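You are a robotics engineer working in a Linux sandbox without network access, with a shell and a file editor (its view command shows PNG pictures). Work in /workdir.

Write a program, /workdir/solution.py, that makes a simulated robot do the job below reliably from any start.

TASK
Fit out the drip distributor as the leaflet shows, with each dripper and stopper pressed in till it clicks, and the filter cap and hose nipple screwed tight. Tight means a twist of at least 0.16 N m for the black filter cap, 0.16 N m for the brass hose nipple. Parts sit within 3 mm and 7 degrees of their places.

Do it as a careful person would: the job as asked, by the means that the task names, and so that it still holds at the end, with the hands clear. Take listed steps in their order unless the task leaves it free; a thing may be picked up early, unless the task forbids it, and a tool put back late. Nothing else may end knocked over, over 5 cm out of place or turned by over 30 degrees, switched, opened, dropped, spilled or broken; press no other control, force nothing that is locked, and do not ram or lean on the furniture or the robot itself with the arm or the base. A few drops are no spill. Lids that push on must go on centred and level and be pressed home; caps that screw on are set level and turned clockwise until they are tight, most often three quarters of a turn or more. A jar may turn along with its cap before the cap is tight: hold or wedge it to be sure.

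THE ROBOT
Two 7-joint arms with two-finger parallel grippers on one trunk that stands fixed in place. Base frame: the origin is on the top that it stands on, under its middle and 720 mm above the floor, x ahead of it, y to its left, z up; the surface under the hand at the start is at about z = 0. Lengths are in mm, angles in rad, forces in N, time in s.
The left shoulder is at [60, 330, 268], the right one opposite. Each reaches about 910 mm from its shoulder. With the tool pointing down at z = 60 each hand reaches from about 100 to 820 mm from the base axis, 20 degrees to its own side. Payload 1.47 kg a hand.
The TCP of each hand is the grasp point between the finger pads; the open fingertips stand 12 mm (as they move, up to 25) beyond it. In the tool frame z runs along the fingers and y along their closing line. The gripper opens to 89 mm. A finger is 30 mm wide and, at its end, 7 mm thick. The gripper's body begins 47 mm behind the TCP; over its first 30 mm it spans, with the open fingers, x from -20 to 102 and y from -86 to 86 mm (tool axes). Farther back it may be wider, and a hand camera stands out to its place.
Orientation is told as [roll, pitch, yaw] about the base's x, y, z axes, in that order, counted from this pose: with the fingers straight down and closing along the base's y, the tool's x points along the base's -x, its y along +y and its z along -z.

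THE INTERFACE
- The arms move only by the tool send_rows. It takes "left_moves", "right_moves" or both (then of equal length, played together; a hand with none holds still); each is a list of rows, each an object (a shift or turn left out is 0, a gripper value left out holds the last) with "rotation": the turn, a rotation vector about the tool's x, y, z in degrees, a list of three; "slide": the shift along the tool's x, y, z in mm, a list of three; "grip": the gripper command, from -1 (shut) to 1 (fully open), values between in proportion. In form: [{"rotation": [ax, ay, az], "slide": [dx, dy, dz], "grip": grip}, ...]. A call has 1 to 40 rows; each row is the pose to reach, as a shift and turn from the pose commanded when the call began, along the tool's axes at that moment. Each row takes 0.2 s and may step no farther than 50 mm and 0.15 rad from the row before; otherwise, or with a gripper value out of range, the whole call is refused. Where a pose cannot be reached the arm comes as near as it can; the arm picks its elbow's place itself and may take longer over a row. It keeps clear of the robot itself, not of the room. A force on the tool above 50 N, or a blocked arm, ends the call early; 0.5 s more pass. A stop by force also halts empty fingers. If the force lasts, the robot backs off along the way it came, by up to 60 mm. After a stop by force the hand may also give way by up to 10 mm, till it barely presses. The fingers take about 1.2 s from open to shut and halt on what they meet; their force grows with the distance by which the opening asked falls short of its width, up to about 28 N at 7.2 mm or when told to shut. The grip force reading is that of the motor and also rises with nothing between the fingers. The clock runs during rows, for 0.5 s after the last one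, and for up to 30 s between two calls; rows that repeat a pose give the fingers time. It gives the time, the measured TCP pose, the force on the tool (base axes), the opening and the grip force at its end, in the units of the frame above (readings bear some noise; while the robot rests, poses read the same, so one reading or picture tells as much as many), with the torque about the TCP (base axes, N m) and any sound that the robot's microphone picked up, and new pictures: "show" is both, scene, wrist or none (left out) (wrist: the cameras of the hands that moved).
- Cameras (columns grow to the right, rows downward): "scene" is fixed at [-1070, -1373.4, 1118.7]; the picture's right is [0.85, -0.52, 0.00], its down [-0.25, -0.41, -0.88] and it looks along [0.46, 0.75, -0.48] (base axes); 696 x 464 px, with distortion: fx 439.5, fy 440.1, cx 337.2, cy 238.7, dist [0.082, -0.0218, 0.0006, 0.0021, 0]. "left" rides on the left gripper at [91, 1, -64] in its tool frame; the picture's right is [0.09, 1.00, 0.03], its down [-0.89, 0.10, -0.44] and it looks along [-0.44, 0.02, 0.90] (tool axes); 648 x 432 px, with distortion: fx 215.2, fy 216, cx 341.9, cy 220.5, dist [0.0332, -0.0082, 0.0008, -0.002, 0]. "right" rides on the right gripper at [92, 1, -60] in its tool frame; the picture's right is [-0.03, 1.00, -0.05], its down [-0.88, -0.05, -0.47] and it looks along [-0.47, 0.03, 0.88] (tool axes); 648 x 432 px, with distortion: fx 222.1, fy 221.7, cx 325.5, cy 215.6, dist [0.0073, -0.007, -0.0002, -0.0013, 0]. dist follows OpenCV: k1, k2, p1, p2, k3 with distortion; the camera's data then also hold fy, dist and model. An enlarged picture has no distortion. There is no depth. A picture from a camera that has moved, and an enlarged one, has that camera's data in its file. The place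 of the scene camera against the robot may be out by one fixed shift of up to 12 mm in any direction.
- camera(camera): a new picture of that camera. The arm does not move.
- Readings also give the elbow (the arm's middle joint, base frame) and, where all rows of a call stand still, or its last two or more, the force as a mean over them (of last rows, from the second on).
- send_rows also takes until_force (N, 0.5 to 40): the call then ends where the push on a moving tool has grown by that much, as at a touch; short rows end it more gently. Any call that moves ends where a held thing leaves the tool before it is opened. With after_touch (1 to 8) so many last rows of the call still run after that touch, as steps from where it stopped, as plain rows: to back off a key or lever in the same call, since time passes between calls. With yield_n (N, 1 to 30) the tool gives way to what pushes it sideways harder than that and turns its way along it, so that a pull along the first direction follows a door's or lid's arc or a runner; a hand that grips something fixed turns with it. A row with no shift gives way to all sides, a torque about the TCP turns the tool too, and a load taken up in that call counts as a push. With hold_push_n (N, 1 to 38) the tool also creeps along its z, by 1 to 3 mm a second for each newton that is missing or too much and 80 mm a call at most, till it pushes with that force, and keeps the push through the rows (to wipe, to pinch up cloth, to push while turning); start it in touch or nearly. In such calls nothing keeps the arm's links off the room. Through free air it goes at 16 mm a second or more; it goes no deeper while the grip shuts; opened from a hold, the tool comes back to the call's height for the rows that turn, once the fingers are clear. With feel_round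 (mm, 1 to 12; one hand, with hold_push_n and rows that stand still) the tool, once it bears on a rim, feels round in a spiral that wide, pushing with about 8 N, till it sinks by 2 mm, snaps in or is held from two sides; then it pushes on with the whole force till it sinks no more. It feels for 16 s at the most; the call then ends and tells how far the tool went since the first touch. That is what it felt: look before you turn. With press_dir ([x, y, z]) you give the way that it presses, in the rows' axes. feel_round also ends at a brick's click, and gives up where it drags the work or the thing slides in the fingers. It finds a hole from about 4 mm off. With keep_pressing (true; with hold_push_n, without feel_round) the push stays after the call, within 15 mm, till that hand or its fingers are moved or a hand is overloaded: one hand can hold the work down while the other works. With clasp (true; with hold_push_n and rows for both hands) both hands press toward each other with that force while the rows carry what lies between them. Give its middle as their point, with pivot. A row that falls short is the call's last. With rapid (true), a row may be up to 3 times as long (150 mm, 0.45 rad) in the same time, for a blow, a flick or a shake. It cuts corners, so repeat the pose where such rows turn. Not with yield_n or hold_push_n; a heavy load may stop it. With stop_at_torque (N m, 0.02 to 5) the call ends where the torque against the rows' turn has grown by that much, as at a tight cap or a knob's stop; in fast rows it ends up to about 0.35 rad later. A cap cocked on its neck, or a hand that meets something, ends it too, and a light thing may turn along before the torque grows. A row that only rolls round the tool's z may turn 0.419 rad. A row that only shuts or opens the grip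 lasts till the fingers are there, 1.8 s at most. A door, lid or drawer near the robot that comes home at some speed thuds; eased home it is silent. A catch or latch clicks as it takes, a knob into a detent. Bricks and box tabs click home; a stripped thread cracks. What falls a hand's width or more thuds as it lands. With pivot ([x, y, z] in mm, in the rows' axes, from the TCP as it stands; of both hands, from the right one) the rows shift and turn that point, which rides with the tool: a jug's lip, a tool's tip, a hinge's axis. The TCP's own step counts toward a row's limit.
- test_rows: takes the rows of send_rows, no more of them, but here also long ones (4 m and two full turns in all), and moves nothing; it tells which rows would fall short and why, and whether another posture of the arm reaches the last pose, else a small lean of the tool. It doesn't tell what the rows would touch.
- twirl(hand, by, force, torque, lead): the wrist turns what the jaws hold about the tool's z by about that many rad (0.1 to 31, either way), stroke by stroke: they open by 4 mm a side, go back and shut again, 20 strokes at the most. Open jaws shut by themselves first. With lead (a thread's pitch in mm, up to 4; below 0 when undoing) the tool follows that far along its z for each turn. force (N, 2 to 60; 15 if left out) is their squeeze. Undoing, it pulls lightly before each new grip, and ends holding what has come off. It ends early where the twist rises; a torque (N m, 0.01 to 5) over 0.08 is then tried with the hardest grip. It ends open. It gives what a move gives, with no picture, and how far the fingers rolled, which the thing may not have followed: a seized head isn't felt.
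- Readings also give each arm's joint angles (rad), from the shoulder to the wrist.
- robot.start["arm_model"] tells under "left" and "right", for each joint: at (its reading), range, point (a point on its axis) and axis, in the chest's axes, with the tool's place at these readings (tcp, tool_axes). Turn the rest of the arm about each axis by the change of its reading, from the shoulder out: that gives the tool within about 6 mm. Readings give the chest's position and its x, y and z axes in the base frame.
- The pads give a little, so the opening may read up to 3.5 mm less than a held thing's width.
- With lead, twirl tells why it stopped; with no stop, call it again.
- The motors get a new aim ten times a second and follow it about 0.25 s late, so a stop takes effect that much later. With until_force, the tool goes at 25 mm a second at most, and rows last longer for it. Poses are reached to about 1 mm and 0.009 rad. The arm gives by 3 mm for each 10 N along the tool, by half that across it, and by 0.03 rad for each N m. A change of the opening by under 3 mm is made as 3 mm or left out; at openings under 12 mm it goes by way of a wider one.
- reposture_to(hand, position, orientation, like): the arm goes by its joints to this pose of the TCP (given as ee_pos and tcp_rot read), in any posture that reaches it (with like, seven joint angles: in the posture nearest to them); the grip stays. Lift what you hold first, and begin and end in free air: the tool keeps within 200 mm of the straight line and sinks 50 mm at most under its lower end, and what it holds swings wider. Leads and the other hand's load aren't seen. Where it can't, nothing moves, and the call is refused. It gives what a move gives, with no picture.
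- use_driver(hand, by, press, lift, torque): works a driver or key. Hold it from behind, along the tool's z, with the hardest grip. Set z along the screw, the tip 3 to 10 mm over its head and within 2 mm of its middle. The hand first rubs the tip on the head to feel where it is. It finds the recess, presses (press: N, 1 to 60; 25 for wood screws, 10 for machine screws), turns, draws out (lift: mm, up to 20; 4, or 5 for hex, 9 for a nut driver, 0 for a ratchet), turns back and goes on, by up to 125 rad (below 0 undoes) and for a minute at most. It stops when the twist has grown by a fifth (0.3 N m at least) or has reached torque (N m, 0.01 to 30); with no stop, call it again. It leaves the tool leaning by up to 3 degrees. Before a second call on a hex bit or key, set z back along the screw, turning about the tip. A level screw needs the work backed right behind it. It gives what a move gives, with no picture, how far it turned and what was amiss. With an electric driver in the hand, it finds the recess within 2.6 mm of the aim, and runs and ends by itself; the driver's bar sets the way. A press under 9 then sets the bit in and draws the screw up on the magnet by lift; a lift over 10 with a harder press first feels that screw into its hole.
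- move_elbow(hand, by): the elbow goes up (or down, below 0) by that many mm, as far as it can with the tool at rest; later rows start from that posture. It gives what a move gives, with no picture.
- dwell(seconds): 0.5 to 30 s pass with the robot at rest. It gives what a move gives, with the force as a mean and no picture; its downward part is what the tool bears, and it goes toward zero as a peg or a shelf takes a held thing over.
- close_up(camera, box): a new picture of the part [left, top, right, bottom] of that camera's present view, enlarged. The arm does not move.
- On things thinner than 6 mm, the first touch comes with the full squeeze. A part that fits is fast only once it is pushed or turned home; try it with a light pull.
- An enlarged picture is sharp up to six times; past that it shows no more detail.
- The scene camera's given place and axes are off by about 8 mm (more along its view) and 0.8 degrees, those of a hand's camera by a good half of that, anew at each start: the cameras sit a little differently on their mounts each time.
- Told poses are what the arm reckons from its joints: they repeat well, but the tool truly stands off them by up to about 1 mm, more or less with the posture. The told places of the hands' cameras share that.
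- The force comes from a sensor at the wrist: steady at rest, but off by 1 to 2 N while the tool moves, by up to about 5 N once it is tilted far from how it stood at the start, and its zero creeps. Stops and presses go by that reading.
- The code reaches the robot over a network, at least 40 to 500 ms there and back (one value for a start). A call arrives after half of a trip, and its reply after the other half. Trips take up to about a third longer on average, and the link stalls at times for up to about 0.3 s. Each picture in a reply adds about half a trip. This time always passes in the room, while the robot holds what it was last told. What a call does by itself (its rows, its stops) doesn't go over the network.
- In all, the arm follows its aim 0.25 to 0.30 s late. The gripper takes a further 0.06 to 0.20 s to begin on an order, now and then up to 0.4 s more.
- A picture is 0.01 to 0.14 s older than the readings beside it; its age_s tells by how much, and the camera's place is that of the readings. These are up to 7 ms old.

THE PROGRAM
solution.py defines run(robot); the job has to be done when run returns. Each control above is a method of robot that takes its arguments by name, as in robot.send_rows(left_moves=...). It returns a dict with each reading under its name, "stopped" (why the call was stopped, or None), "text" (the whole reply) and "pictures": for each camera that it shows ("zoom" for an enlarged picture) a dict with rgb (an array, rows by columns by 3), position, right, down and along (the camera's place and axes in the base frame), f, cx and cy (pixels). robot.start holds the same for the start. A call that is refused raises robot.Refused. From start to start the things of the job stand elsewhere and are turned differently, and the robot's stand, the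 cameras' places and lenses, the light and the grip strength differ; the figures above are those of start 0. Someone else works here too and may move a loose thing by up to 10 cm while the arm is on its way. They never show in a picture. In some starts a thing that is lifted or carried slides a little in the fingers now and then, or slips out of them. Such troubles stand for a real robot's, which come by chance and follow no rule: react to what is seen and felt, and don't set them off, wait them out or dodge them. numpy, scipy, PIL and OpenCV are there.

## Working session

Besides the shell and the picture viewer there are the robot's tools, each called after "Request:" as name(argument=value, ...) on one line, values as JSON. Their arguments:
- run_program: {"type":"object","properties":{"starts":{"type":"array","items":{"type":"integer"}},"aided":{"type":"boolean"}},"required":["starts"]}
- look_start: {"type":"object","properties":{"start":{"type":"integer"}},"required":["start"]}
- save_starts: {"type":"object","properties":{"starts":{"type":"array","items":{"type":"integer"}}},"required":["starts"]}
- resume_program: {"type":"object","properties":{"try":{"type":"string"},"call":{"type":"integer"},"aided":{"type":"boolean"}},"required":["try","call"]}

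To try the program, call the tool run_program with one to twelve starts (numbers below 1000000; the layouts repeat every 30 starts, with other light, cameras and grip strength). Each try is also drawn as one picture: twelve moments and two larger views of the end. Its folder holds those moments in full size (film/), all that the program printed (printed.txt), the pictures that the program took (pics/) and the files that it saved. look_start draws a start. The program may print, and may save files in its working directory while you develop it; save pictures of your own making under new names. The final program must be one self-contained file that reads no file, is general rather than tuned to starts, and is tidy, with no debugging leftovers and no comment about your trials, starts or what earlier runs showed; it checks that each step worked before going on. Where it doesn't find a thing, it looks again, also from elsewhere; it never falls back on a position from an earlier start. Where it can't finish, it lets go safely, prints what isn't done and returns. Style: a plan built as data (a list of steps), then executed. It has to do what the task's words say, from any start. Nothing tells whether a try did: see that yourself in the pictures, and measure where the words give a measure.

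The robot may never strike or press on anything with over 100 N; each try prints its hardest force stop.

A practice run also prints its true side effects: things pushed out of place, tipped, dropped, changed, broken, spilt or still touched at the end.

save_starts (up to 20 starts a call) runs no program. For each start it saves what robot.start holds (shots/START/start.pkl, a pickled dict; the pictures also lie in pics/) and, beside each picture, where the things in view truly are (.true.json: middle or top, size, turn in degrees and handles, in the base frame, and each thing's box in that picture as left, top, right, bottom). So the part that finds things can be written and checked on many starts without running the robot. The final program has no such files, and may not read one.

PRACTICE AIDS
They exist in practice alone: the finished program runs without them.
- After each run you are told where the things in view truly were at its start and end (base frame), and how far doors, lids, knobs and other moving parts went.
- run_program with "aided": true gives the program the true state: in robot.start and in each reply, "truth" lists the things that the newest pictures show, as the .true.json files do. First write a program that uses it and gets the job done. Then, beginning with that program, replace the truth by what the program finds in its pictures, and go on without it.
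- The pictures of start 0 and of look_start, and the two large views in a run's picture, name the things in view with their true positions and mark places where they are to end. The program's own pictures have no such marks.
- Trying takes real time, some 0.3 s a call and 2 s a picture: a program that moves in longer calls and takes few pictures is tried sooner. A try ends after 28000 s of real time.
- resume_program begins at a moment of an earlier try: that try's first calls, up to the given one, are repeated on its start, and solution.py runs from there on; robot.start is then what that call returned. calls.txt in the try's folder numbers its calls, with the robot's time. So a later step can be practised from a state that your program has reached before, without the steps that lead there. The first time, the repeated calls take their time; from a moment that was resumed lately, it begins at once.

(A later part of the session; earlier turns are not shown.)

```bash
cd /workdir && cat src/00_head.py src/40_parts.py src/65_find.py
```

```text
"""Fit out the drip distributor as its leaflet shows.

Lengths are in mm, forces in N.  Poses are 4x4 matrices in the base frame.  The plan
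(PLAN, at the end of the file) is a list of steps that the Fitter carries out in order.
"""
import itertools
from contextlib import suppress
from dataclasses import dataclass, field, replace

import cv2
import numpy as np
from scipy import ndimage
from scipy.linalg import block_diag
from scipy.optimize import least_squares
from scipy.spatial import cKDTree
from scipy.spatial.transform import Rotation


class Trouble(Exception):
    """An action did not work; the step it belongs to may be tried again."""


class NoWay(Trouble):
    """An arm does not get to where it should."""


class Failure(Exception):
    """A step cannot be done."""


# ---------------------------------------------------------------- geometry

UP = np.array([0.0, 0.0, 1.0])


def norm(v):
    return np.linalg.norm(v, axis=-1)


def unit(v):
    return v / np.maximum(norm(v), 1e-9)[..., None]


def pose(rotation=np.eye(3), position=(0.0, 0.0, 0.0)):
    result = np.eye(4)
    result[:3, :3], result[:3, 3] = rotation, position
    return result


def shifted(frame, by):
    return pose(frame[:3, :3], frame[:3, 3] + by)


def to_base(frame, points):
    return points @ frame[:3, :3].T + frame[:3, 3]


def to_local(frame, points):
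    return (points - frame[:3, 3]) @ frame[:3, :3]


def turn(vector):
    return Rotation.from_rotvec(vector).as_matrix()


def direction(heading, elevation=0.0):
    """Unit vector for a compass heading and an elevation, both in degrees."""
    h, e = np.radians([heading, elevation])
    return np.array([np.cos(h) * np.cos(e), np.sin(h) * np.cos(e), np.sin(e)])


def heading_of(vector):
    return float(np.degrees(np.arctan2(vector[1], vector[0])))


def elevation_of(vector):
    return float(np.degrees(np.arctan2(vector[2], norm(vector[:2]))))


def attitude(heading, lean=0.0):
    """Tool axes with the camera's side toward `heading`; a positive lean raises the camera."""
    return turn(UP * np.radians(heading)) @ turn([0, -np.radians(lean), 0]) @ np.diag([1.0, -1, -1])


def rolled(frame, angle):
    return frame @ pose(turn(UP * np.radians(angle)))


def roll_between(frame, other):
    return heading_of(other[:3, 0] @ frame[:3, :3])


def frame_along(axis, position):
    """A frame with z along `axis` and a level x."""
    x = direction(heading_of(axis) + 90)
    return pose(np.column_stack([x, np.cross(axis, x), axis]), position)


# ---------------------------------------------------------------- the loose parts

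@dataclass(frozen=True)
class Kind:
    """A kind of part.  Its z points up when it is fitted, and z = 0 is then level with the rim."""
    name: str
    pieces: tuple           # convex pieces, the bulkiest first
    tint: object            # from red, green and blue: high on the part, low on the table
    contrast: float         # how much that tint stands out, at least
    waist: tuple            # where the pads take it: from z, to z, radius
    tilts: tuple            # the elevations of its axis to look for

    @property
    def foot(self):
        return float(np.vstack(self.pieces)[:, 2].min())

    @property
    def head(self):
        return float(np.vstack(self.pieces)[:, 2].max())

    def headings(self, tilt):
        """The headings to look for at a tilt; upright, only the nipple's hexagon shows one."""
        if abs(tilt) == 90:
            return range(0, 60, 12 if self is NIPPLE else 60)
        return range(0, 360, 30 if abs(tilt) > 60 else 15)

    def placed(self, middle, axis, scale, match=0.0):
        return Body(self.pieces, frame_along(axis, middle), scale, match).moved_to(middle)


def gaudy(red, green):
    return 2 * np.maximum(0, abs(red - green) - 0.25)


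STEM = lathe((-10, 2.8), (-8.8, 4), (0, 4))
DRIPPER = (lathe((0, 9.2), (0.8, 10), (13.1, 10), (14, 9.1)), STEM,
           lathe((14, 2.8), (18.8, 2.8), (23, 1.9)))
ANY_TILT = (0, -39, 31, 67, 90, -65, -90)

RED = Kind("red dripper", DRIPPER, tint=lambda r, g, b: r - g - abs(g - b) / 2, contrast=0.3,
           waist=(0.5, 13.5, 10), tilts=ANY_TILT)
GREEN = replace(RED, name="green dripper", tint=lambda r, g, b: g - np.maximum(r, b), contrast=0.15)
BLUE = replace(RED, name="blue dripper", tint=lambda r, g, b: b - (r + g) / 2)
WHITE = Kind("white stopper", (lathe((0, 8), (13, 8), (14, 7)), STEM),
             tint=lambda r, g, b: b - gaudy(r, g), contrast=0.16,
             waist=(0.3, 13.5, 8), tilts=ANY_TILT)
NIPPLE = Kind("hose nipple",
              (lathe((0, 14), (13, 14), sides=6), lathe((-12, 6.9), (-10.8, 8), (0, 8)),
               lathe((13, 8), (31.2, 8), (33, 6.7))),
              tint=lambda r, g, b: g - b, contrast=0.15,
              waist=(0, 13, 14), tilts=(0, 30, -20, 90, -90))
FILTER = Kind("mesh filter", (lathe((-34.5, 11), (-33.5, 12.1), (18.5, 12.1), (19.5, 11)),),
              tint=lambda r, g, b: b + 3 * np.maximum(g - b, 0) - 3 * gaudy(r, g), contrast=0.15,
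              waist=(-30, 18.5, 12), tilts=(90, 0, 20, 65))
CAP = Kind("filter cap", (lathe((-12, 20.7), (-9.7, 21.4), (24.4, 21.4), (26.3, 19.8)), MOUTH),
           tint=lambda r, g, b: b - 1.4 * r - gaudy(r, g), contrast=0.07,
           waist=(-10, 24, 21.5), tilts=(90, 0, -90, 70, -70, 22, -22))


def resting(body, level):
    """The body on a level; a lone corner of a hexagon does not bear it."""
    heights = np.sort(body.vertices[:, 2])
    lowest = min(heights[2], heights[0] + 1.9)
    return replace(body, frame=shifted(body.frame, UP * (level - lowest)))


def stands_out(kind, body, view):
    """By how much the part's tint is higher just inside its outline than just outside."""
    marks, tint = body.outline(view), kind.tint(*cv2.split(shades(view)))
    if not len(marks.pixels):
        return 0.0
    steps = view.pixels_per_mm(body.middle) * np.array([[-3.0], [2.0]])
    inside, outside = sample(tint, marks.pixels[:, None] + steps * marks.normals[:, None]).T
    return float(np.percentile(inside - outside, 60))


def colour_sight(view, hidden):
    return view, blurred(view.rgb, 1.0), hidden


def candidates(kind, zooms, near, scale):
    """Rough places of a part on which two enlarged pictures agree; the likeliest first."""
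    first, second = zooms
    guesses = [kind.placed(near, direction(heading, tilt), scale)
               for tilt in kind.tilts for heading in kind.headings(tilt)]
    guesses, paired = search(first, kind.tint, guesses, 22, 0.9), []
    for one in sorted(guesses, key=lambda body: -merit(kind, body, [first]))[:10]:
        for two in search(second, kind.tint, [one], 14, 0.9):
            rays = [view.bearings(view.project(body.middle[None]))
                    for view, body in zip(zooms, (one, two))]
            (middle,), (miss,) = crossing(first, rays[0], second, rays[1])
            match = one.match + two.match - 10 * abs(miss)
            paired.append(replace(one.moved_to(middle), match=match))
    return sorted(paired, key=lambda body: -merit(kind, body, zooms))


def identify(kind, zooms, near, scale, table):
    """The part that two enlarged pictures show near a place, or None."""
    sights, fits = [colour_sight(view, ~unhidden(view)) for view in zooms], []
    for body in candidates(kind, zooms, near, scale)[:4]:
        body = refine(body, sights, (4, 4, 4, 15, 15, 15, 0))
        height = body.middle[2] - resting(body, table).middle[2]
        tilt = 90 * round(elevation_of(body.axis) / 90)
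        square = abs(elevation_of(body.axis) - tilt) < 8 and height < 7
        needed = 0.77 if not square else 0.68 if tilt == kind.tilts[0] else 0.73
        distinct = max(stands_out(kind, body, view) for view in zooms) > kind.contrast
        if body.match > needed and -8 < height < 60 and distinct:
            if square:
                axis = direction(heading_of(body.frame[:3, 0]) - 90, tilt)
                body = kind.placed(body.middle, axis, scale, body.match)
            if square or height < 2:
                on_table = refine(resting(body, table), sights[:1], (3, 3, 0, 0, 0, 3, 0))
                body = replace(on_table, match=body.match)
            fits.append(body)
    return max(fits, key=lambda body: merit(kind, body, zooms), default=None)


def merit(kind, body, views):
    """How likely a fit is, by its outline, its way of lying and the look of its ends."""
    usual = abs(elevation_of(body.axis) - kind.tilts[0]) < 8
    return body.match + 0.06 * usual + 0.1 * np.mean([end_evidence(body, view) for view in views])


def end_evidence(body, view):
    """1 if the end in view looks as it should, -1 if it looks like the other, 0 if none can tell.

    A dripper's nozzle and the cap's mouth are darker than the face round them."""
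    way = np.sign(body.facing(view))
    if body.pieces is DRIPPER:
        if abs(body.facing(view)) < 0.5:  # from the side, the outline tells
            return 1.0
        rings, dark = [(6.5 + 15.5 * way, 1), (7 + 7 * way, 7.5)], way
    elif body.pieces is CAP.pieces and abs(body.facing(view)) > 0.22:
        rings, dark = [(7.15 + 19.15 * way, radius) for radius in (13, 18.5)], -way
    else:
        return 0.0
    colours = sample(view.rgb, view.project(body.point([*map(lathe, rings)])))
    middle, face = np.median(colours.max(axis=2), axis=1)
    return dark * np.sign(0.7 * face - middle)


def sighted(kind, view, expected, freedom, reach, variants=(), level=False, screened=False):
    """A part measured again in one enlarged picture, or None if it is not about where expected.

    The freedom is given with z along the line of sight and y along the fingers' closing line,
    or for a part that keeps its level in the base's axes."""
    def worth(body):
        return body.match - 0.025 * min(6, norm(body.vertices - expected.vertices).max())

    sight = unit(expected.middle - view.pose[:3, 3])
    across = unit(np.cross(view.tool[:3, 1], sight))
    axes = np.eye(3) if level else np.column_stack([across, np.cross(sight, across), sight])
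    hidden = hand_mask(view, view.opening, 1.2) & ~hand_mask(view, view.opening, -1.2) | screened
    starts = [expected] + search(view, kind.tint, [expected, *variants], reach, 0.6, hidden)[:2]
    if level:
        starts = [body.moved_to(view.on_level(view.project(body.middle), expected.middle[2]))
                  for body in starts]
    sights = [colour_sight(view, hidden)]
    best = max((refine(body, sights, freedom, (2.0, 1.0, 0.5), axes) for body in starts), key=worth)
    return best if best.match > (0.35 if level else 0.55) else None


def tint_map(kind, views, level):
    return overlay(views, (kind.tint(*cv2.split(shades(view))) for view in views), level)


def patches(kind, tint, grid, scale, fallen):
    """Scores and places where a map shows a patch of the part's tint and size."""
    radius = scale * (kind.waist[2] if kind.tilts[0] else 0.33 * (kind.head - kind.foot))
    blob = blurred(tint, 0.4 * radius / MAP_STEP) - blurred(tint, 1.2 * radius / MAP_STEP)
    for peak in grid[(blob == ndimage.maximum_filter(blob, 9)) & (blob > kind.contrast / 12)]:
        inside, outside = (map_at(tint, peak + lathe((0, share * radius)))
                           for share in (max(0.5, radius / 28), 1.75))
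        as_spot, as_bar = np.percentile(inside, 25) - np.percentile(outside, [75, 50])
        yield max(as_spot, as_bar / 2) if fallen and kind is FILTER else as_spot, peak


def discs(tint, grid, radius):
    """Scores and places where a map shows a tinted disc, even among things of the same tint."""
    offsets = level_grid((-30, -30), (31, 31), MAP_STEP)[..., 1::-1]
    ring = np.exp(-(norm(offsets) - radius) ** 2 / 4)
    stencil = doubled(unit(offsets)) * ring[..., None] / ring.sum()
    edges = slopes(tint, tint, 0.7)[..., 2:]
    rim = sum(cv2.filter2D(edges[..., i], -1, stencil[..., i]) for i in (0, 1))
    for peak in grid[(rim == ndimage.maximum_filter(rim, 9)) & (rim > 0.3)]:
        inside = np.percentile(map_at(tint, peak + lathe((0, radius / 4), (0, 0.7 * radius))), 10)
        yield (map_at(rim, peak) - 0.2) * min(1.0, inside / 0.25), peak


def likely_places(kind, views, room, scale, fallen=False):
    """Scores and places where a part may lie; one that has fallen may be on the distributor."""
    usual = resting(kind.placed(np.zeros(3), direction(0, kind.tilts[0]), scale), room.table)
    level = usual.vertices[:, 2].max() - 3 if kind.tilts[0] else usual.middle[2]
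    on_block = room.solid[::2, ::2] > 26
    on_table = ~on_block & (distance_to(~room.stands, MAP_STEP) < 8)
    bulky = morphed(np.minimum(room.loose, room.carved), cv2.MORPH_OPEN, 31) > 12
    for lift, possible, weight in ((4, on_table, 1.0), (38, on_block, 0.5))[:1 + fallen]:
        tint = tint_map(kind, views, level + lift)
        found = list(patches(kind, tint, room.grid, scale, fallen))
        if kind is CAP:
            halved = [(score / 2, place) for score, place in found]
            found = [*discs(tint, room.grid, 20.5 * scale), *halved]
        for score, place in found:
            if score > kind.contrast / 3 and -140 < place[0] < 600 and map_at(possible, place):
                yield (weight * score / (1 + 4 * map_at(bulky, place)),
                       place + UP * (usual.middle[2] + lift))


# ---------------------------------------------------------------- finding parts

class Finder:
    """Keeps the places where loose parts may lie, and goes to look at them."""

    def __init__(self, bench):
        self.bench, self.leads, self.checked = bench, {}, []

    def leads_for(self, kind):
        if kind.name not in self.leads:
            self.leads[kind.name] = []
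            self.gather(kind, self.bench.views, fallen=False)
        return self.leads[kind.name]

    def gather(self, kind, views, around=None, fallen=True):
        """Add the leads that some pictures give, near the kit or else round a point."""
        bench, leads = self.bench, self.leads_for(kind)
        for score, place in likely_places(kind, views, bench.room, bench.distributor.scale, fallen):
            if around is None:
                score *= 1 if abs(place[1] - bench.distributor.frame[1, 3]) < 520 else 0.3
            elif norm(place - around) > 260:
                continue
            if map_at(bench.room.shunned, place):
                continue
            known = [*self.checked, *bench.room.fitted[:, :3], *(other for _, other in leads)]
            if all(norm((place - other)[:2]) > 14 for other in known):
                leads.append((score, place))

    def expect(self, kind, place):
        self.leads_for(kind).append((np.inf, place))

    def examine(self, kind, place, side):
        bench, leads = self.bench, self.leads_for(kind)
        self.checked.append(place)
        zooms, views = bench.inspect(place, 80 + 20 * (kind.tilts[0] == 90), side)
        part = identify(kind, zooms, place, bench.distributor.scale, bench.room.table)
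        if part and kind is CAP and abs(part.axis[2]) < 0.4:  # look which of its ends is open
            zooms, _ = bench.inspect(part.middle, 100, heading_of(part.axis) % 180, 130)
            part = identify(kind, zooms, part.middle, bench.distributor.scale, bench.room.table)
        if part is None or any(norm(bench.room.fitted[:, :3] - part.middle) < 12):
            self.gather(kind, views, place)
            return None
        leads.append((kind.contrast, place))
        leads[:] = [lead for lead in leads if norm((lead[1] - part.middle)[:2]) > 16]
        return part

    def find(self, kind):
        """A loose part of a kind, measured exactly; the table is searched anew if need be."""
        leads = self.leads_for(kind)
        for attempt, sweep in enumerate(SWEEPS):
            self.checked = []
            if attempt:
                leads.clear()
                self.gather(kind, self.bench.sweep(*sweep) or self.bench.views)
            for _ in range(10):
                leads.sort(key=lambda lead: lead[0])
                with suppress(Trouble):
                    part = self.examine(kind, leads.pop()[1], 100 * attempt) if leads else None
                    if part:
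                        return part
        raise Failure(f"no loose {kind.name} was found")
```

```bash
cd /workdir && cat src/70_grasp.py src/80_handle.py
```

```text
# ---------------------------------------------------------------- choosing grasps

HOVER = 55.0
ROLLS = np.array([pose(turn(UP * angle)) for angle in np.radians(range(0, 360, 15))])
TAKING = ((16, 0.0), (10, 0.5), (6, 1.5))  # how far the jaws open beyond the part, and at what cost
LEAVING = ((9, 0.0), (5, 1.0))


@dataclass
class Grasps:
    """Poses of the tool in a part's axes, each with a cost, that all close to one width."""
    width: float
    tools: np.ndarray
    costs: np.ndarray


@dataclass
class Stance:
    """How a hand holds a part at some place, with the arm's posture while it hovers over it."""
    cost: float
    arm: Arm = None
    tool: np.ndarray = None
    width: float = 0.0
    opening: float = 0.0
    posture: np.ndarray = None
    body: Body = None
    direct: bool = True


NO_STANCE = Stance(np.inf)


def side_grasps(kind, scale, leans):
    """Grasps across the part's waist; `leans` are those of the tool once the part is upright."""
    low, high, radius = np.array(kind.waist) * scale
    line, tip, found = np.arange(low, high, 0.5)[:, None] * UP, fingertip(2 * radius), []
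    depths = 0.5, 2, 3.5, 5, 7, 10, 14
    for lean, across, deep in itertools.product(leans, range(-15, 16, 3), depths):
        rotation = attitude(0, lean)
        tool = pose(rotation, UP * (high - 6) - rotation @ [across, 0, tip - deep])
        x, _, z = to_local(tool, line).T
        touch = 0.5 * np.sum((np.abs(x) < 14) & (z < tip - 2))
        if touch >= 3.5:
            cost = 20 / touch + abs(lean) / 100 + abs(across) / 30
            if abs(lean) > 70:  # the part is to be laid flat, so the hand should not reach below it
                corners = to_base(tool, slab((-15, 15), (0,), tip))[:, 0] * np.sign(rotation[0, 2])
                overhang = max(0, corners.max() - radius)
                cost += overhang / 3 + max(0, 6 - deep) / 3 + 4 * (abs(lean) > 140)
            found.append((tool, cost))
    return Grasps(2 * radius, *map(np.array, zip(*found)))


def skew_grasps(kind, scale, skew):
    """Grasps that close at a slant to the part's axis, for one whose sides are out of reach."""
    vertices, closing, found = np.vstack(kind.pieces) * scale, direction(90, skew), []
    ends = vertices[np.argsort(vertices @ closing)[[0, -1]]] * [0, 1, 1]
    width = (ends[1] - ends[0]) @ closing
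    slippery = 3 * np.arccos(min(1.0, width / norm(ends[1] - ends[0])))
    for side, lean, across, deep in itertools.product((0, 180), range(10, 360, 20),
                                                      range(-8, 9, 4), (2, 4.5)):
        rotation = turn([np.radians(skew), 0, 0]) @ attitude(side, lean)
        x, y, z = (ends @ rotation).T
        if np.ptp(x) / 2 + abs(across) < 13:
            origin = [x.mean() - across, y.mean(), z.max() + deep - fingertip(width)]
            cost = 3 + slippery + 3 / deep + abs(across) / 15
            found.append((pose(rotation, rotation @ origin), cost))
    return Grasps(width, *map(np.array, zip(*found)))


def crowding(arm, body, tools, width, plays):
    """For each tool pose at a part: how tight it is for the hand, and the best opening."""
    room, camera = arm.room, arm.camera[:3, 3]
    others = ~room.around(body, 13)
    costs, openings = np.full(len(tools), np.inf), np.zeros(len(tools))
    corners = box_points(hand_boxes(width + plays[-1][0], camera), 999, 3)
    left = np.flatnonzero(tools[:, 2, 2] < -0.25)
    left = left[room.headroom(room.solid, tools[left], corners) > 0.8]
    bulk = box_points(hand_boxes(width + plays[0][0], camera)[3:], 15, 1)
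    spare = room.headroom(room.margined * others, tools[left], bulk)
    left, spare = left[spare > 5], spare[spare > 5]
    for play, price in plays:
        boxes = hand_boxes(width + play, camera)[:3]
        boxes[:, 0, 1], boxes[0, 1, 2] = width / 2, fingertip(width)
        solid, loose = (room.headroom(heights, tools[left], box_points(boxes, 3, 2))
                        for heights in (room.solid, room.loose * others))
        cost = (price + np.where(solid > 0.8, np.maximum(0, 2 - solid), np.inf)
                + np.where(loose < 0, 1.5 - loose / 10, 0) + np.maximum(0, 20 - spare) / 15)
        better = cost < costs[left]
        costs[left[better]], openings[left[better]] = cost[better], width + play
    for tool in room.missed:
        alike = (tools[:, :3, 1] @ tool[:3, 1]) ** 6 * (1 + (tools[:, :3, 2] @ tool[:3, 2] > 0.95))
        costs += 1.5 * alike * (norm(tools[:, :3, 3] - tool[:3, 3]) < 35)
    for tool in arm.barred:
        near = norm(tools[:, :3, 3] - tool[:3, 3]) < 30
        alike = (tools[:, :3, :3] * tool[:3, :3]).sum(axis=(1, 2)) * near
        costs += np.where(alike > 2.97, np.inf, 0.7 * (alike > 2.8))
    return costs + 2 * np.abs(tools[:, 2, 1]), openings


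def reached(arm, tools, costs, width):
    """Of the tool poses that an arm gets to: the index, the whole cost and the posture over it."""
    free = np.argsort(costs)[:np.isfinite(costs).sum()]
    _, samples, groups = np.unique(np.round(tools[free, :3, :2] * 50).astype(int).reshape(-1, 6),
                                   axis=0, return_index=True, return_inverse=True)
    options = {"opening": width + 10, "with_hand": False, "parked": True}
    postures, index = arm.postures_for(tools[free[samples]], 5, **options)
    if not len(index):
        return
    above = pose(position=UP * HOVER) @ tools[free[samples[index]]]
    hovers, good = arm.chain.follow(above, postures)
    gap = np.minimum(arm.clearance(postures, **options), arm.clearance(hovers, **options))
    effort = (np.maximum(arm.chain.strain(postures), arm.chain.strain(hovers))
              + np.maximum(0, 25 - gap) / 12 + arm.effort(hovers))
    for i in np.flatnonzero(good & (gap > 5)):
        for j in free[groups.ravel() == index[i]]:
            yield j, costs[j] + effort[i], hovers[i]


def stances(arm, body, grasps, plays):
    """The best stance at a part for each grasp that has one, by the grasp's index."""
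    frame, best = frame_along(body.axis, body.frame[:3, 3]), {}
    tools = (frame @ ROLLS @ grasps.tools[:, None]).reshape(-1, 4, 4)
    costs, openings = crowding(arm, body, tools, grasps.width, plays)
    for i, cost, posture in reached(arm, tools, costs, grasps.width):
        grasp = i // len(ROLLS)
        if cost < best.get(grasp, NO_STANCE).cost:
            best[grasp] = Stance(cost, arm, tools[i], grasps.width, openings[i], posture, body)
    return best


def offers_for(arms, goal, grasps):
    """For each arm, those grasps with which it can put a part at a goal, with that cost added."""
    for arm in arms:
        leaving = stances(arm, goal, grasps, LEAVING)
        if leaving:
            costs = grasps.costs[list(leaving)] + [stance.cost for stance in leaving.values()]
            yield arm, Grasps(grasps.width, grasps.tools[list(leaving)], costs)


def best_stance(offers, body, plays=TAKING):
    """The cheapest stance at a part, from pairs of an arm and its grasps."""
    return min((replace(stance, cost=stance.cost + grasps.costs[i]) for arm, grasps in offers
                for i, stance in stances(arm, body, grasps, plays).items()),
               key=lambda stance: stance.cost, default=NO_STANCE)


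def ways_into_the_open(room, part):
    """Costs and straight ways along the table on which a part gets more room round it."""
    level = part.bottom - room.table
    behind = room.grid[..., 0] < min(-10, part.middle[0] - 10)
    fixed = (room.solid[::2, ::2] > level + 5) | room.stands | behind
    passage = distance_to(fixed, MAP_STEP)
    space = distance_to(fixed | (room.loose > level + 12) & ~room.around(part, 10), MAP_STEP)
    lengths = np.arange(15, 161, 5)
    for way in map(direction, range(0, 360, 4)):
        track = part.middle + lengths[:, None] * way
        gaps, walls = map_at(space, track), np.minimum.accumulate(map_at(passage, track))
        costs = (np.abs(lengths - 35) / 40 + np.maximum(0, 32 - gaps) / 3
                 + np.cumsum(gaps < 8) / 10 + np.maximum(0, 16 - walls) / 3)
        costs[(walls < 6) | (gaps < 15)] = np.inf
        if np.isfinite(costs.min()):
            yield costs.min(), way * lengths[costs.argmin()]


def poses_behind(part, way):
    """Poses of shut fingers from which they push a part along a way, each with a cost."""
    middle, rear, bottom = part.middle, (part.vertices @ way).min() - 3, part.bottom
    across, face = np.cross(UP, way), slab(range(-15, 16, 3), (-6.5, 0, 6.5), fingertip(0))
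    for side, lean, tip in itertools.product(range(0, 360, 90), range(-40, 41, 20), (0, -0.3, 0.3)):
        rotation = attitude(heading_of(way) + side, lean) @ turn([tip, 0, 0])
        ends = face @ rotation.T
        position = middle - ends.mean(axis=0)
        position += way * (rear - ((position + ends) @ way).max())
        position[2] = bottom - ends[:, 2].min()
        ends += position - middle
        for height, aside in itertools.product((4, 8, 11), (0, -4, 4, -12, 12)):
            in_line = ends[np.abs(ends @ across + aside) < 4.5]
            if len(in_line):
                rides_over = max(0, in_line[:, 2].min() + height)
                cost = height / 5 + abs(aside) / 10 + abs(lean) / 40 + (side % 180 == 0)
                yield pose(rotation, position + height * UP + aside * across), cost + rides_over


def best_shove(arms, part):
    """The cheapest stance from which to push a part into the open; its body is where that ends."""
    room, best = arms[0].room, NO_STANCE
    ways = sorted(ways_into_the_open(room, part), key=lambda way: way[0])
    for (price, way), arm in itertools.product(ways[:12] + ways[12::4], arms):
        if price + 2 < best.cost:
            tools, prices = map(np.array, zip(*poses_behind(part, unit(way))))
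            track = np.array([pose(position=shift) @ tools for shift in np.linspace(0, way, 6)])
            costs = crowding(arm, part, track.reshape(-1, 4, 4), 0, ((0, 0.0),))[0].reshape(6, -1)
            for i, cost, posture in reached(arm, tools, price + prices + costs.max(axis=0), 0):
                if cost < best.cost:
                    moved = part.moved_to(part.middle + way)
                    best = Stance(cost, arm, tools[i], posture=posture, body=moved)
    return best


# ---------------------------------------------------------------- taking and placing parts

FITTING_LEANS = (-45, -37, -30, -15, 0, 15, 30, 40, 50, 57, 65)
TURNING_LEANS = range(-165, 181, 15)
SKEWS = (18, 35, 55, 72, 88)


@dataclass
class Hold:
    """A part in a hand; `part` is given in the tool's axes."""
    arm: Arm
    kind: Kind
    part: Body
    width: float
    tilt: float

    @property
    def body(self):
        return replace(self.part, frame=self.arm.tool @ self.part.frame)

    @property
    def offers(self):
        return [(self.arm, Grasps(self.width, np.linalg.inv(self.part.frame)[None], np.zeros(1)))]

    @property
    def square(self):
        return abs(self.part.axis[1]) < 0.15

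    def measure(self, beyond=0.0):
        """See how the part sits, and note a move of more than `beyond`; gives how far it sank."""
        tool, body = self.arm.tool, self.body
        view = self.arm.close_up(body.middle, 30 + self.kind.head - self.kind.foot)
        end_on = body.facing(view) > 0.96  # a slide does not show then
        slides = (0,) if end_on else (0, *np.arange(10, np.ptp(self.kind.waist[:2]) - 9, 5))
        pitches = np.arange(-21, 22, 6)[:, None] * tool[:3, 1]
        variants = [body.changed(np.array([0, 0, -slide, *pitch * (1 + slide / 20), 0]))
                    for slide in slides for pitch in pitches]
        seen = sighted(self.kind, view, body, (1.2, 0.5, 0.15, 0.4, 3, 0.4, 0), 9, variants)
        between_the_pads = seen and abs(to_local(tool, seen.middle)[1]) < 2
        if between_the_pads and norm(seen.vertices - body.vertices).max() > beyond:
            self.part = replace(seen, frame=np.linalg.inv(tool) @ seen.frame)
        return body.middle[2] - self.body.middle[2]

    def tool_for(self, goal):
        """The tool pose, turned least from the present one, that stands the part at a goal."""
        rotation = turn(np.cross(self.body.axis, UP)) @ self.arm.tool[:3, :3]
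        return pose(rotation, goal.frame[:3, 3] - rotation @ self.part.frame[:3, 3])


def stands_in(part, goal, proud):
    off = part.middle - goal.middle
    return part.axis[2] > 0.97 and norm(off[:2]) < 4 and off[2] < 1.4 * proud


class Handler:
    """Brings loose parts to their seats, laying them down in between if they lie awkwardly."""

    def __init__(self, bench):
        self.bench, self.room, self.finder = bench, bench.room, Finder(bench)
        self.scale, self.hold = bench.distributor.scale, None

    def choose(self, kind, part, offers, detour):
        """The stance for taking a part: fit for its seat, unless a detour is much the cheaper."""
        best = best_stance(offers, part)
        for skew in (0, *SKEWS):
            if best.cost > detour + (5.5 if skew else 2.5):
                grasps = (skew_grasps(kind, self.scale, skew) if skew
                          else side_grasps(kind, self.scale, TURNING_LEANS))
                other = best_stance([(arm, grasps) for arm in self.bench.arms], part)
                if other.cost + detour < best.cost:
                    best = replace(other, cost=other.cost + detour, direct=False)
        return best

    def approach(self, choice, *arguments):
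        """Hover over the best stance that a choice gives and the robot agrees to; else None."""
        for _ in range(25):
            stance = choice(*arguments)
            if stance.arm is None:
                break
            arm = self.bench.use(stance.arm)
            if self.hold is None and abs(arm.opening - stance.opening) > 1.5:
                arm.grip(stance.opening)
            arm.barred.append(stance.tool)
            if arm.reaches(stance.tool) and arm.reaches(shifted(stance.tool, UP * HOVER)):
                arm.travel(stance.posture)
                arm.barred.pop()
                return stance
        return None

    def take(self, kind, stance):
        arm, part = stance.arm, stance.body
        self.room.missed.append(stance.tool)
        arm.move(shifted(stance.tool, UP * 45))
        view = arm.close_up(part.middle, 45 + kind.head - kind.foot)
        seen = sighted(kind, view, part, (2, 2, 0.1, 0, 0, 4, 0), 8, level=True,
                       screened=self.room.screened(view, part.middle))
        in_place = seen and norm(seen.middle - part.middle) < 7
        if not in_place or stands_out(kind, seen, view) < kind.contrast / 3:
            raise Trouble(f"the {kind.name} is no longer where it was")
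        target = seen.frame @ np.linalg.inv(part.frame) @ stance.tool
        arm.move(shifted(target, UP * 34))
        if arm.feel(target, 5):
            if arm.tool[2, 3] - target[2, 3] > 2.5:
                raise Trouble(f"the fingers met something on their way to the {kind.name}")
            arm.rise(0.5)
        arm.grip(0)
        arm.rise(HOVER)
        if arm.opening < 3:
            raise Trouble(f"the fingers missed the {kind.name}")
        held = replace(seen, frame=np.linalg.inv(target) @ seen.frame)
        self.hold = Hold(arm, kind, held, stance.width, elevation_of(seen.axis))
        arm.load = np.array([[*held.point(UP * z), kind.waist[2]]
                             for z in (kind.foot + 6, kind.head - 6)])
        self.room.missed.pop()
        self.room.mark(part, present=False)

    def pick_up(self, kind, stance):
        """Take a part; tells whether it is held in a way that is fit for its seat."""
        self.take(kind, stance)
        as_planned = 0.83 < stance.arm.opening / stance.width < 1.1
        if self.hold.square and as_planned and self.hold.measure(beyond=4) > 8:
            self.room.missed.append(stance.tool)
            self.set_down()
            raise Trouble(f"the {kind.name} slid in the fingers")
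        return stance.direct and as_planned

    def shove(self, kind, part):
        """Push a part that cannot be taken where it lies into the open, with shut fingers."""
        stance = self.approach(best_shove, self.bench.arms, part)
        if stance is None:
            raise Trouble(f"neither hand gets at the {kind.name}")
        arm = stance.arm
        self.room.missed.append(stance.tool)
        arm.move(shifted(stance.tool, UP * 40))
        if arm.feel(stance.tool, 4):
            arm.rise(1)
        arm.feel(shifted(arm.tool, stance.body.middle - part.middle), 6)
        arm.rise(HOVER)
        self.finder.expect(kind, part.middle)
        self.finder.expect(kind, stance.body.middle)

    def let_go(self, opening):
        arm, self.hold = self.hold.arm, None
        arm.load = np.zeros((0, 4))
        arm.grip(opening)

    def clear_spots(self, *near):
        """Free places on the table, well apart, the handiest first."""
        room, grid = self.room, self.room.grid[::6, ::6] + UP * self.room.table
        free = distance_to((room.margined > 5) | room.stands, MAP_STEP)[::6, ::6]
        cost = (sum(norm(grid - point) for point in near) / 150 + np.maximum(0, 60 - free) / 8
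                + sum(np.maximum(0, 220 - norm(grid - arm.base)) for arm in self.bench.arms) / 25)
        cost[(free < 24) | (np.abs(grid[..., 0] - 290) > 200)] = np.inf
        while np.isfinite(cost.min()):
            spot = grid.reshape(-1, 3)[cost.argmin()]
            yield cost.min(), spot.astype(float)
            cost[norm(grid - spot) < 70] = np.inf

    def resting_place(self, offers):
        """The stance for leaving the held part a little over a free place."""
        hold, best = self.hold, NO_STANCE
        tilts = dict.fromkeys((hold.kind.tilts[0], 0, hold.tilt))
        for tilt, lift in itertools.product(tilts, (2, 7, 14)):
            spots = self.clear_spots(hold.body.middle, self.bench.distributor.frame[:3, 3])
            headings = range(0, 360, 360 if tilt == 90 else 45)
            for (price, spot), heading in itertools.product(itertools.islice(spots, 9), headings):
                if price / 2 + 4.8 < best.cost:
                    body = hold.kind.placed(spot, direction(heading, tilt), self.scale)
                    stance = best_stance(hold.offers, resting(body, spot[2] + lift), LEAVING)
                    body, cost = resting(body, spot[2]), price / 2 + stance.cost
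                    if cost + 3.5 < best.cost:
                        cost += min(20, best_stance(offers, body).cost)
                        best = replace(stance, cost=cost) if cost < best.cost else best
            if best.arm:
                break
        return best

    def lay_down(self, offers):
        """Put the held part on a free place, turned so that it can be taken for its seat."""
        kind, stance = self.hold.kind, self.approach(self.resting_place, offers)
        if stance is None:
            raise Trouble(f"there is no place to lay the {kind.name} down")
        arm, place = stance.arm, resting(stance.body, self.room.table)
        arm.move(shifted(stance.tool, UP * 20))
        arm.feel(shifted(stance.tool, place.middle - stance.body.middle - UP * 4), 3, 2.5)
        self.let_go(arm.opening + 9)
        self.room.mark(place, present=True)
        self.finder.expect(kind, place.middle)
        arm.rise(HOVER)

    def set_down(self):
        """Lower the held part onto whatever is below it, and leave it there."""
        arm = self.hold.arm
        arm.feel(shifted(arm.tool, UP * (self.room.table - arm.tool[2, 3])), 3, 2.5)
        self.let_go(arm.opening + 9)
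        arm.rise(HOVER)

    def put_aside(self):
        """Let go safely of a part that is still held: on a free place, else straight below."""
        if self.hold:
            with suppress(Trouble):
                self.lay_down([])
        if self.hold:
            self.set_down()

    def seat_as_seen(self, seat, goal):
        """The goal, moved to where the carrying hand's camera sees the seat's bore."""
        bore = replace(self.bench.distributor, pieces=(seat.rim(seat.bore),))
        view = self.hold.arm.close_up(bore.middle, 40 + 2 * seat.wall)
        hidden = hand_mask(view, view.opening).astype(np.uint8)
        fill_hull(hidden, view.project(self.hold.body.vertices))
        sight = view, -blurred(brightness(view), 1.0), hidden > 0
        seen = refine(bore, [sight], (1, 1, 0.7, 0, 0, 0, 0))
        change = seen.middle - bore.middle
        return goal.moved_to(goal.middle + change * (seen.match > 0.5 and norm(change) < 3.5))

    def set_in(self, seat, stance, proud):
        """Lower the held part into its seat, until it stands no more than `proud` too high."""
        hold, arm, goal = self.hold, stance.arm, stance.body
        clear = 4 - hold.kind.foot * self.scale
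        aside = -22 * unit(stance.tool[:3, 0] * [1, 1, 0]) * (stance.tool[2, 0] > 0.2)
        arm.move(shifted(stance.tool, UP * max(40, clear + 12) + aside))
        hold.measure()
        target = hold.tool_for(self.seat_as_seen(seat, goal))
        arm.move(shifted(target, UP * max(30, clear)))
        if arm.feel(shifted(target, UP * clear), 5):
            raise Trouble("the hand met something over the seat")
        arm.move(shifted(target, UP * clear), within=0.3)
        self.bench.listen()
        arm.feel(shifted(target, -UP * 4), 4, 2)
        if arm.tool[2, 3] - target[2, 3] > clear - 7.5:
            arm.push_down(9, 2, feel_round=4)
        if arm.tool[2, 3] - target[2, 3] > proud or arm.opening < 3:
            raise Trouble(f"the {hold.kind.name} did not go into its seat")

    def regain(self):
        """After a mishap: hands up and clear, and see whether the part is still held."""
        for arm in self.bench.arms:
            if arm.tool[2, 3] < self.room.table + 125:
                with suppress(Trouble):
                    arm.rise(min(HOVER, self.room.table + 125 - arm.tool[2, 3]))
        if self.hold and self.hold.arm.settled().opening < 3:
            self.finder.expect(self.hold.kind, resting(self.hold.body, self.room.table).middle)
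            self.let_go(FULL_OPENING)

    def bring(self, kind, seat, goal, proud):
        """Find a part and stand it in its seat; a hand then holds it, unless it stood there."""
        grasps, detour, tries, misses = side_grasps(kind, self.scale, FITTING_LEANS), 3.0, 0, 0
        for _ in range(20):
            offers, part = list(offers_for(self.bench.arms, goal, grasps)), None
            try:
                if self.hold is None:
                    part, misses = self.finder.find(kind), misses + 1
                    if stands_in(part, goal, proud):
                        return None
                    stance = misses % 4 and self.approach(self.choose, kind, part, offers, detour)
                    if not stance:
                        self.shove(kind, part)
                        continue
                    tries = 2 if self.pick_up(kind, stance) else 0
                    part, misses = None, 0
                tries -= 1
                stance = tries >= 0 and self.approach(best_stance, self.hold.offers, goal, LEAVING)
                if stance:
                    return self.set_in(seat, stance, proud)
                self.lay_down(offers)
                detour *= 1.6
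            except Trouble:
                if part:
                    self.finder.expect(kind, part.middle)
                self.regain()
        raise Failure(f"the {kind.name} could not be brought to its seat")
```

```bash
cd /workdir && sed -i 's/-8 < height < 60 and distinct/-8 < height < 70 and distinct/' src/40_parts.py && cat src/*.py > solution.py && python -c "import solution" && wc -l solution.py && cp solution.py dev/solution_051.py
```

```text
2412 solution.py
```

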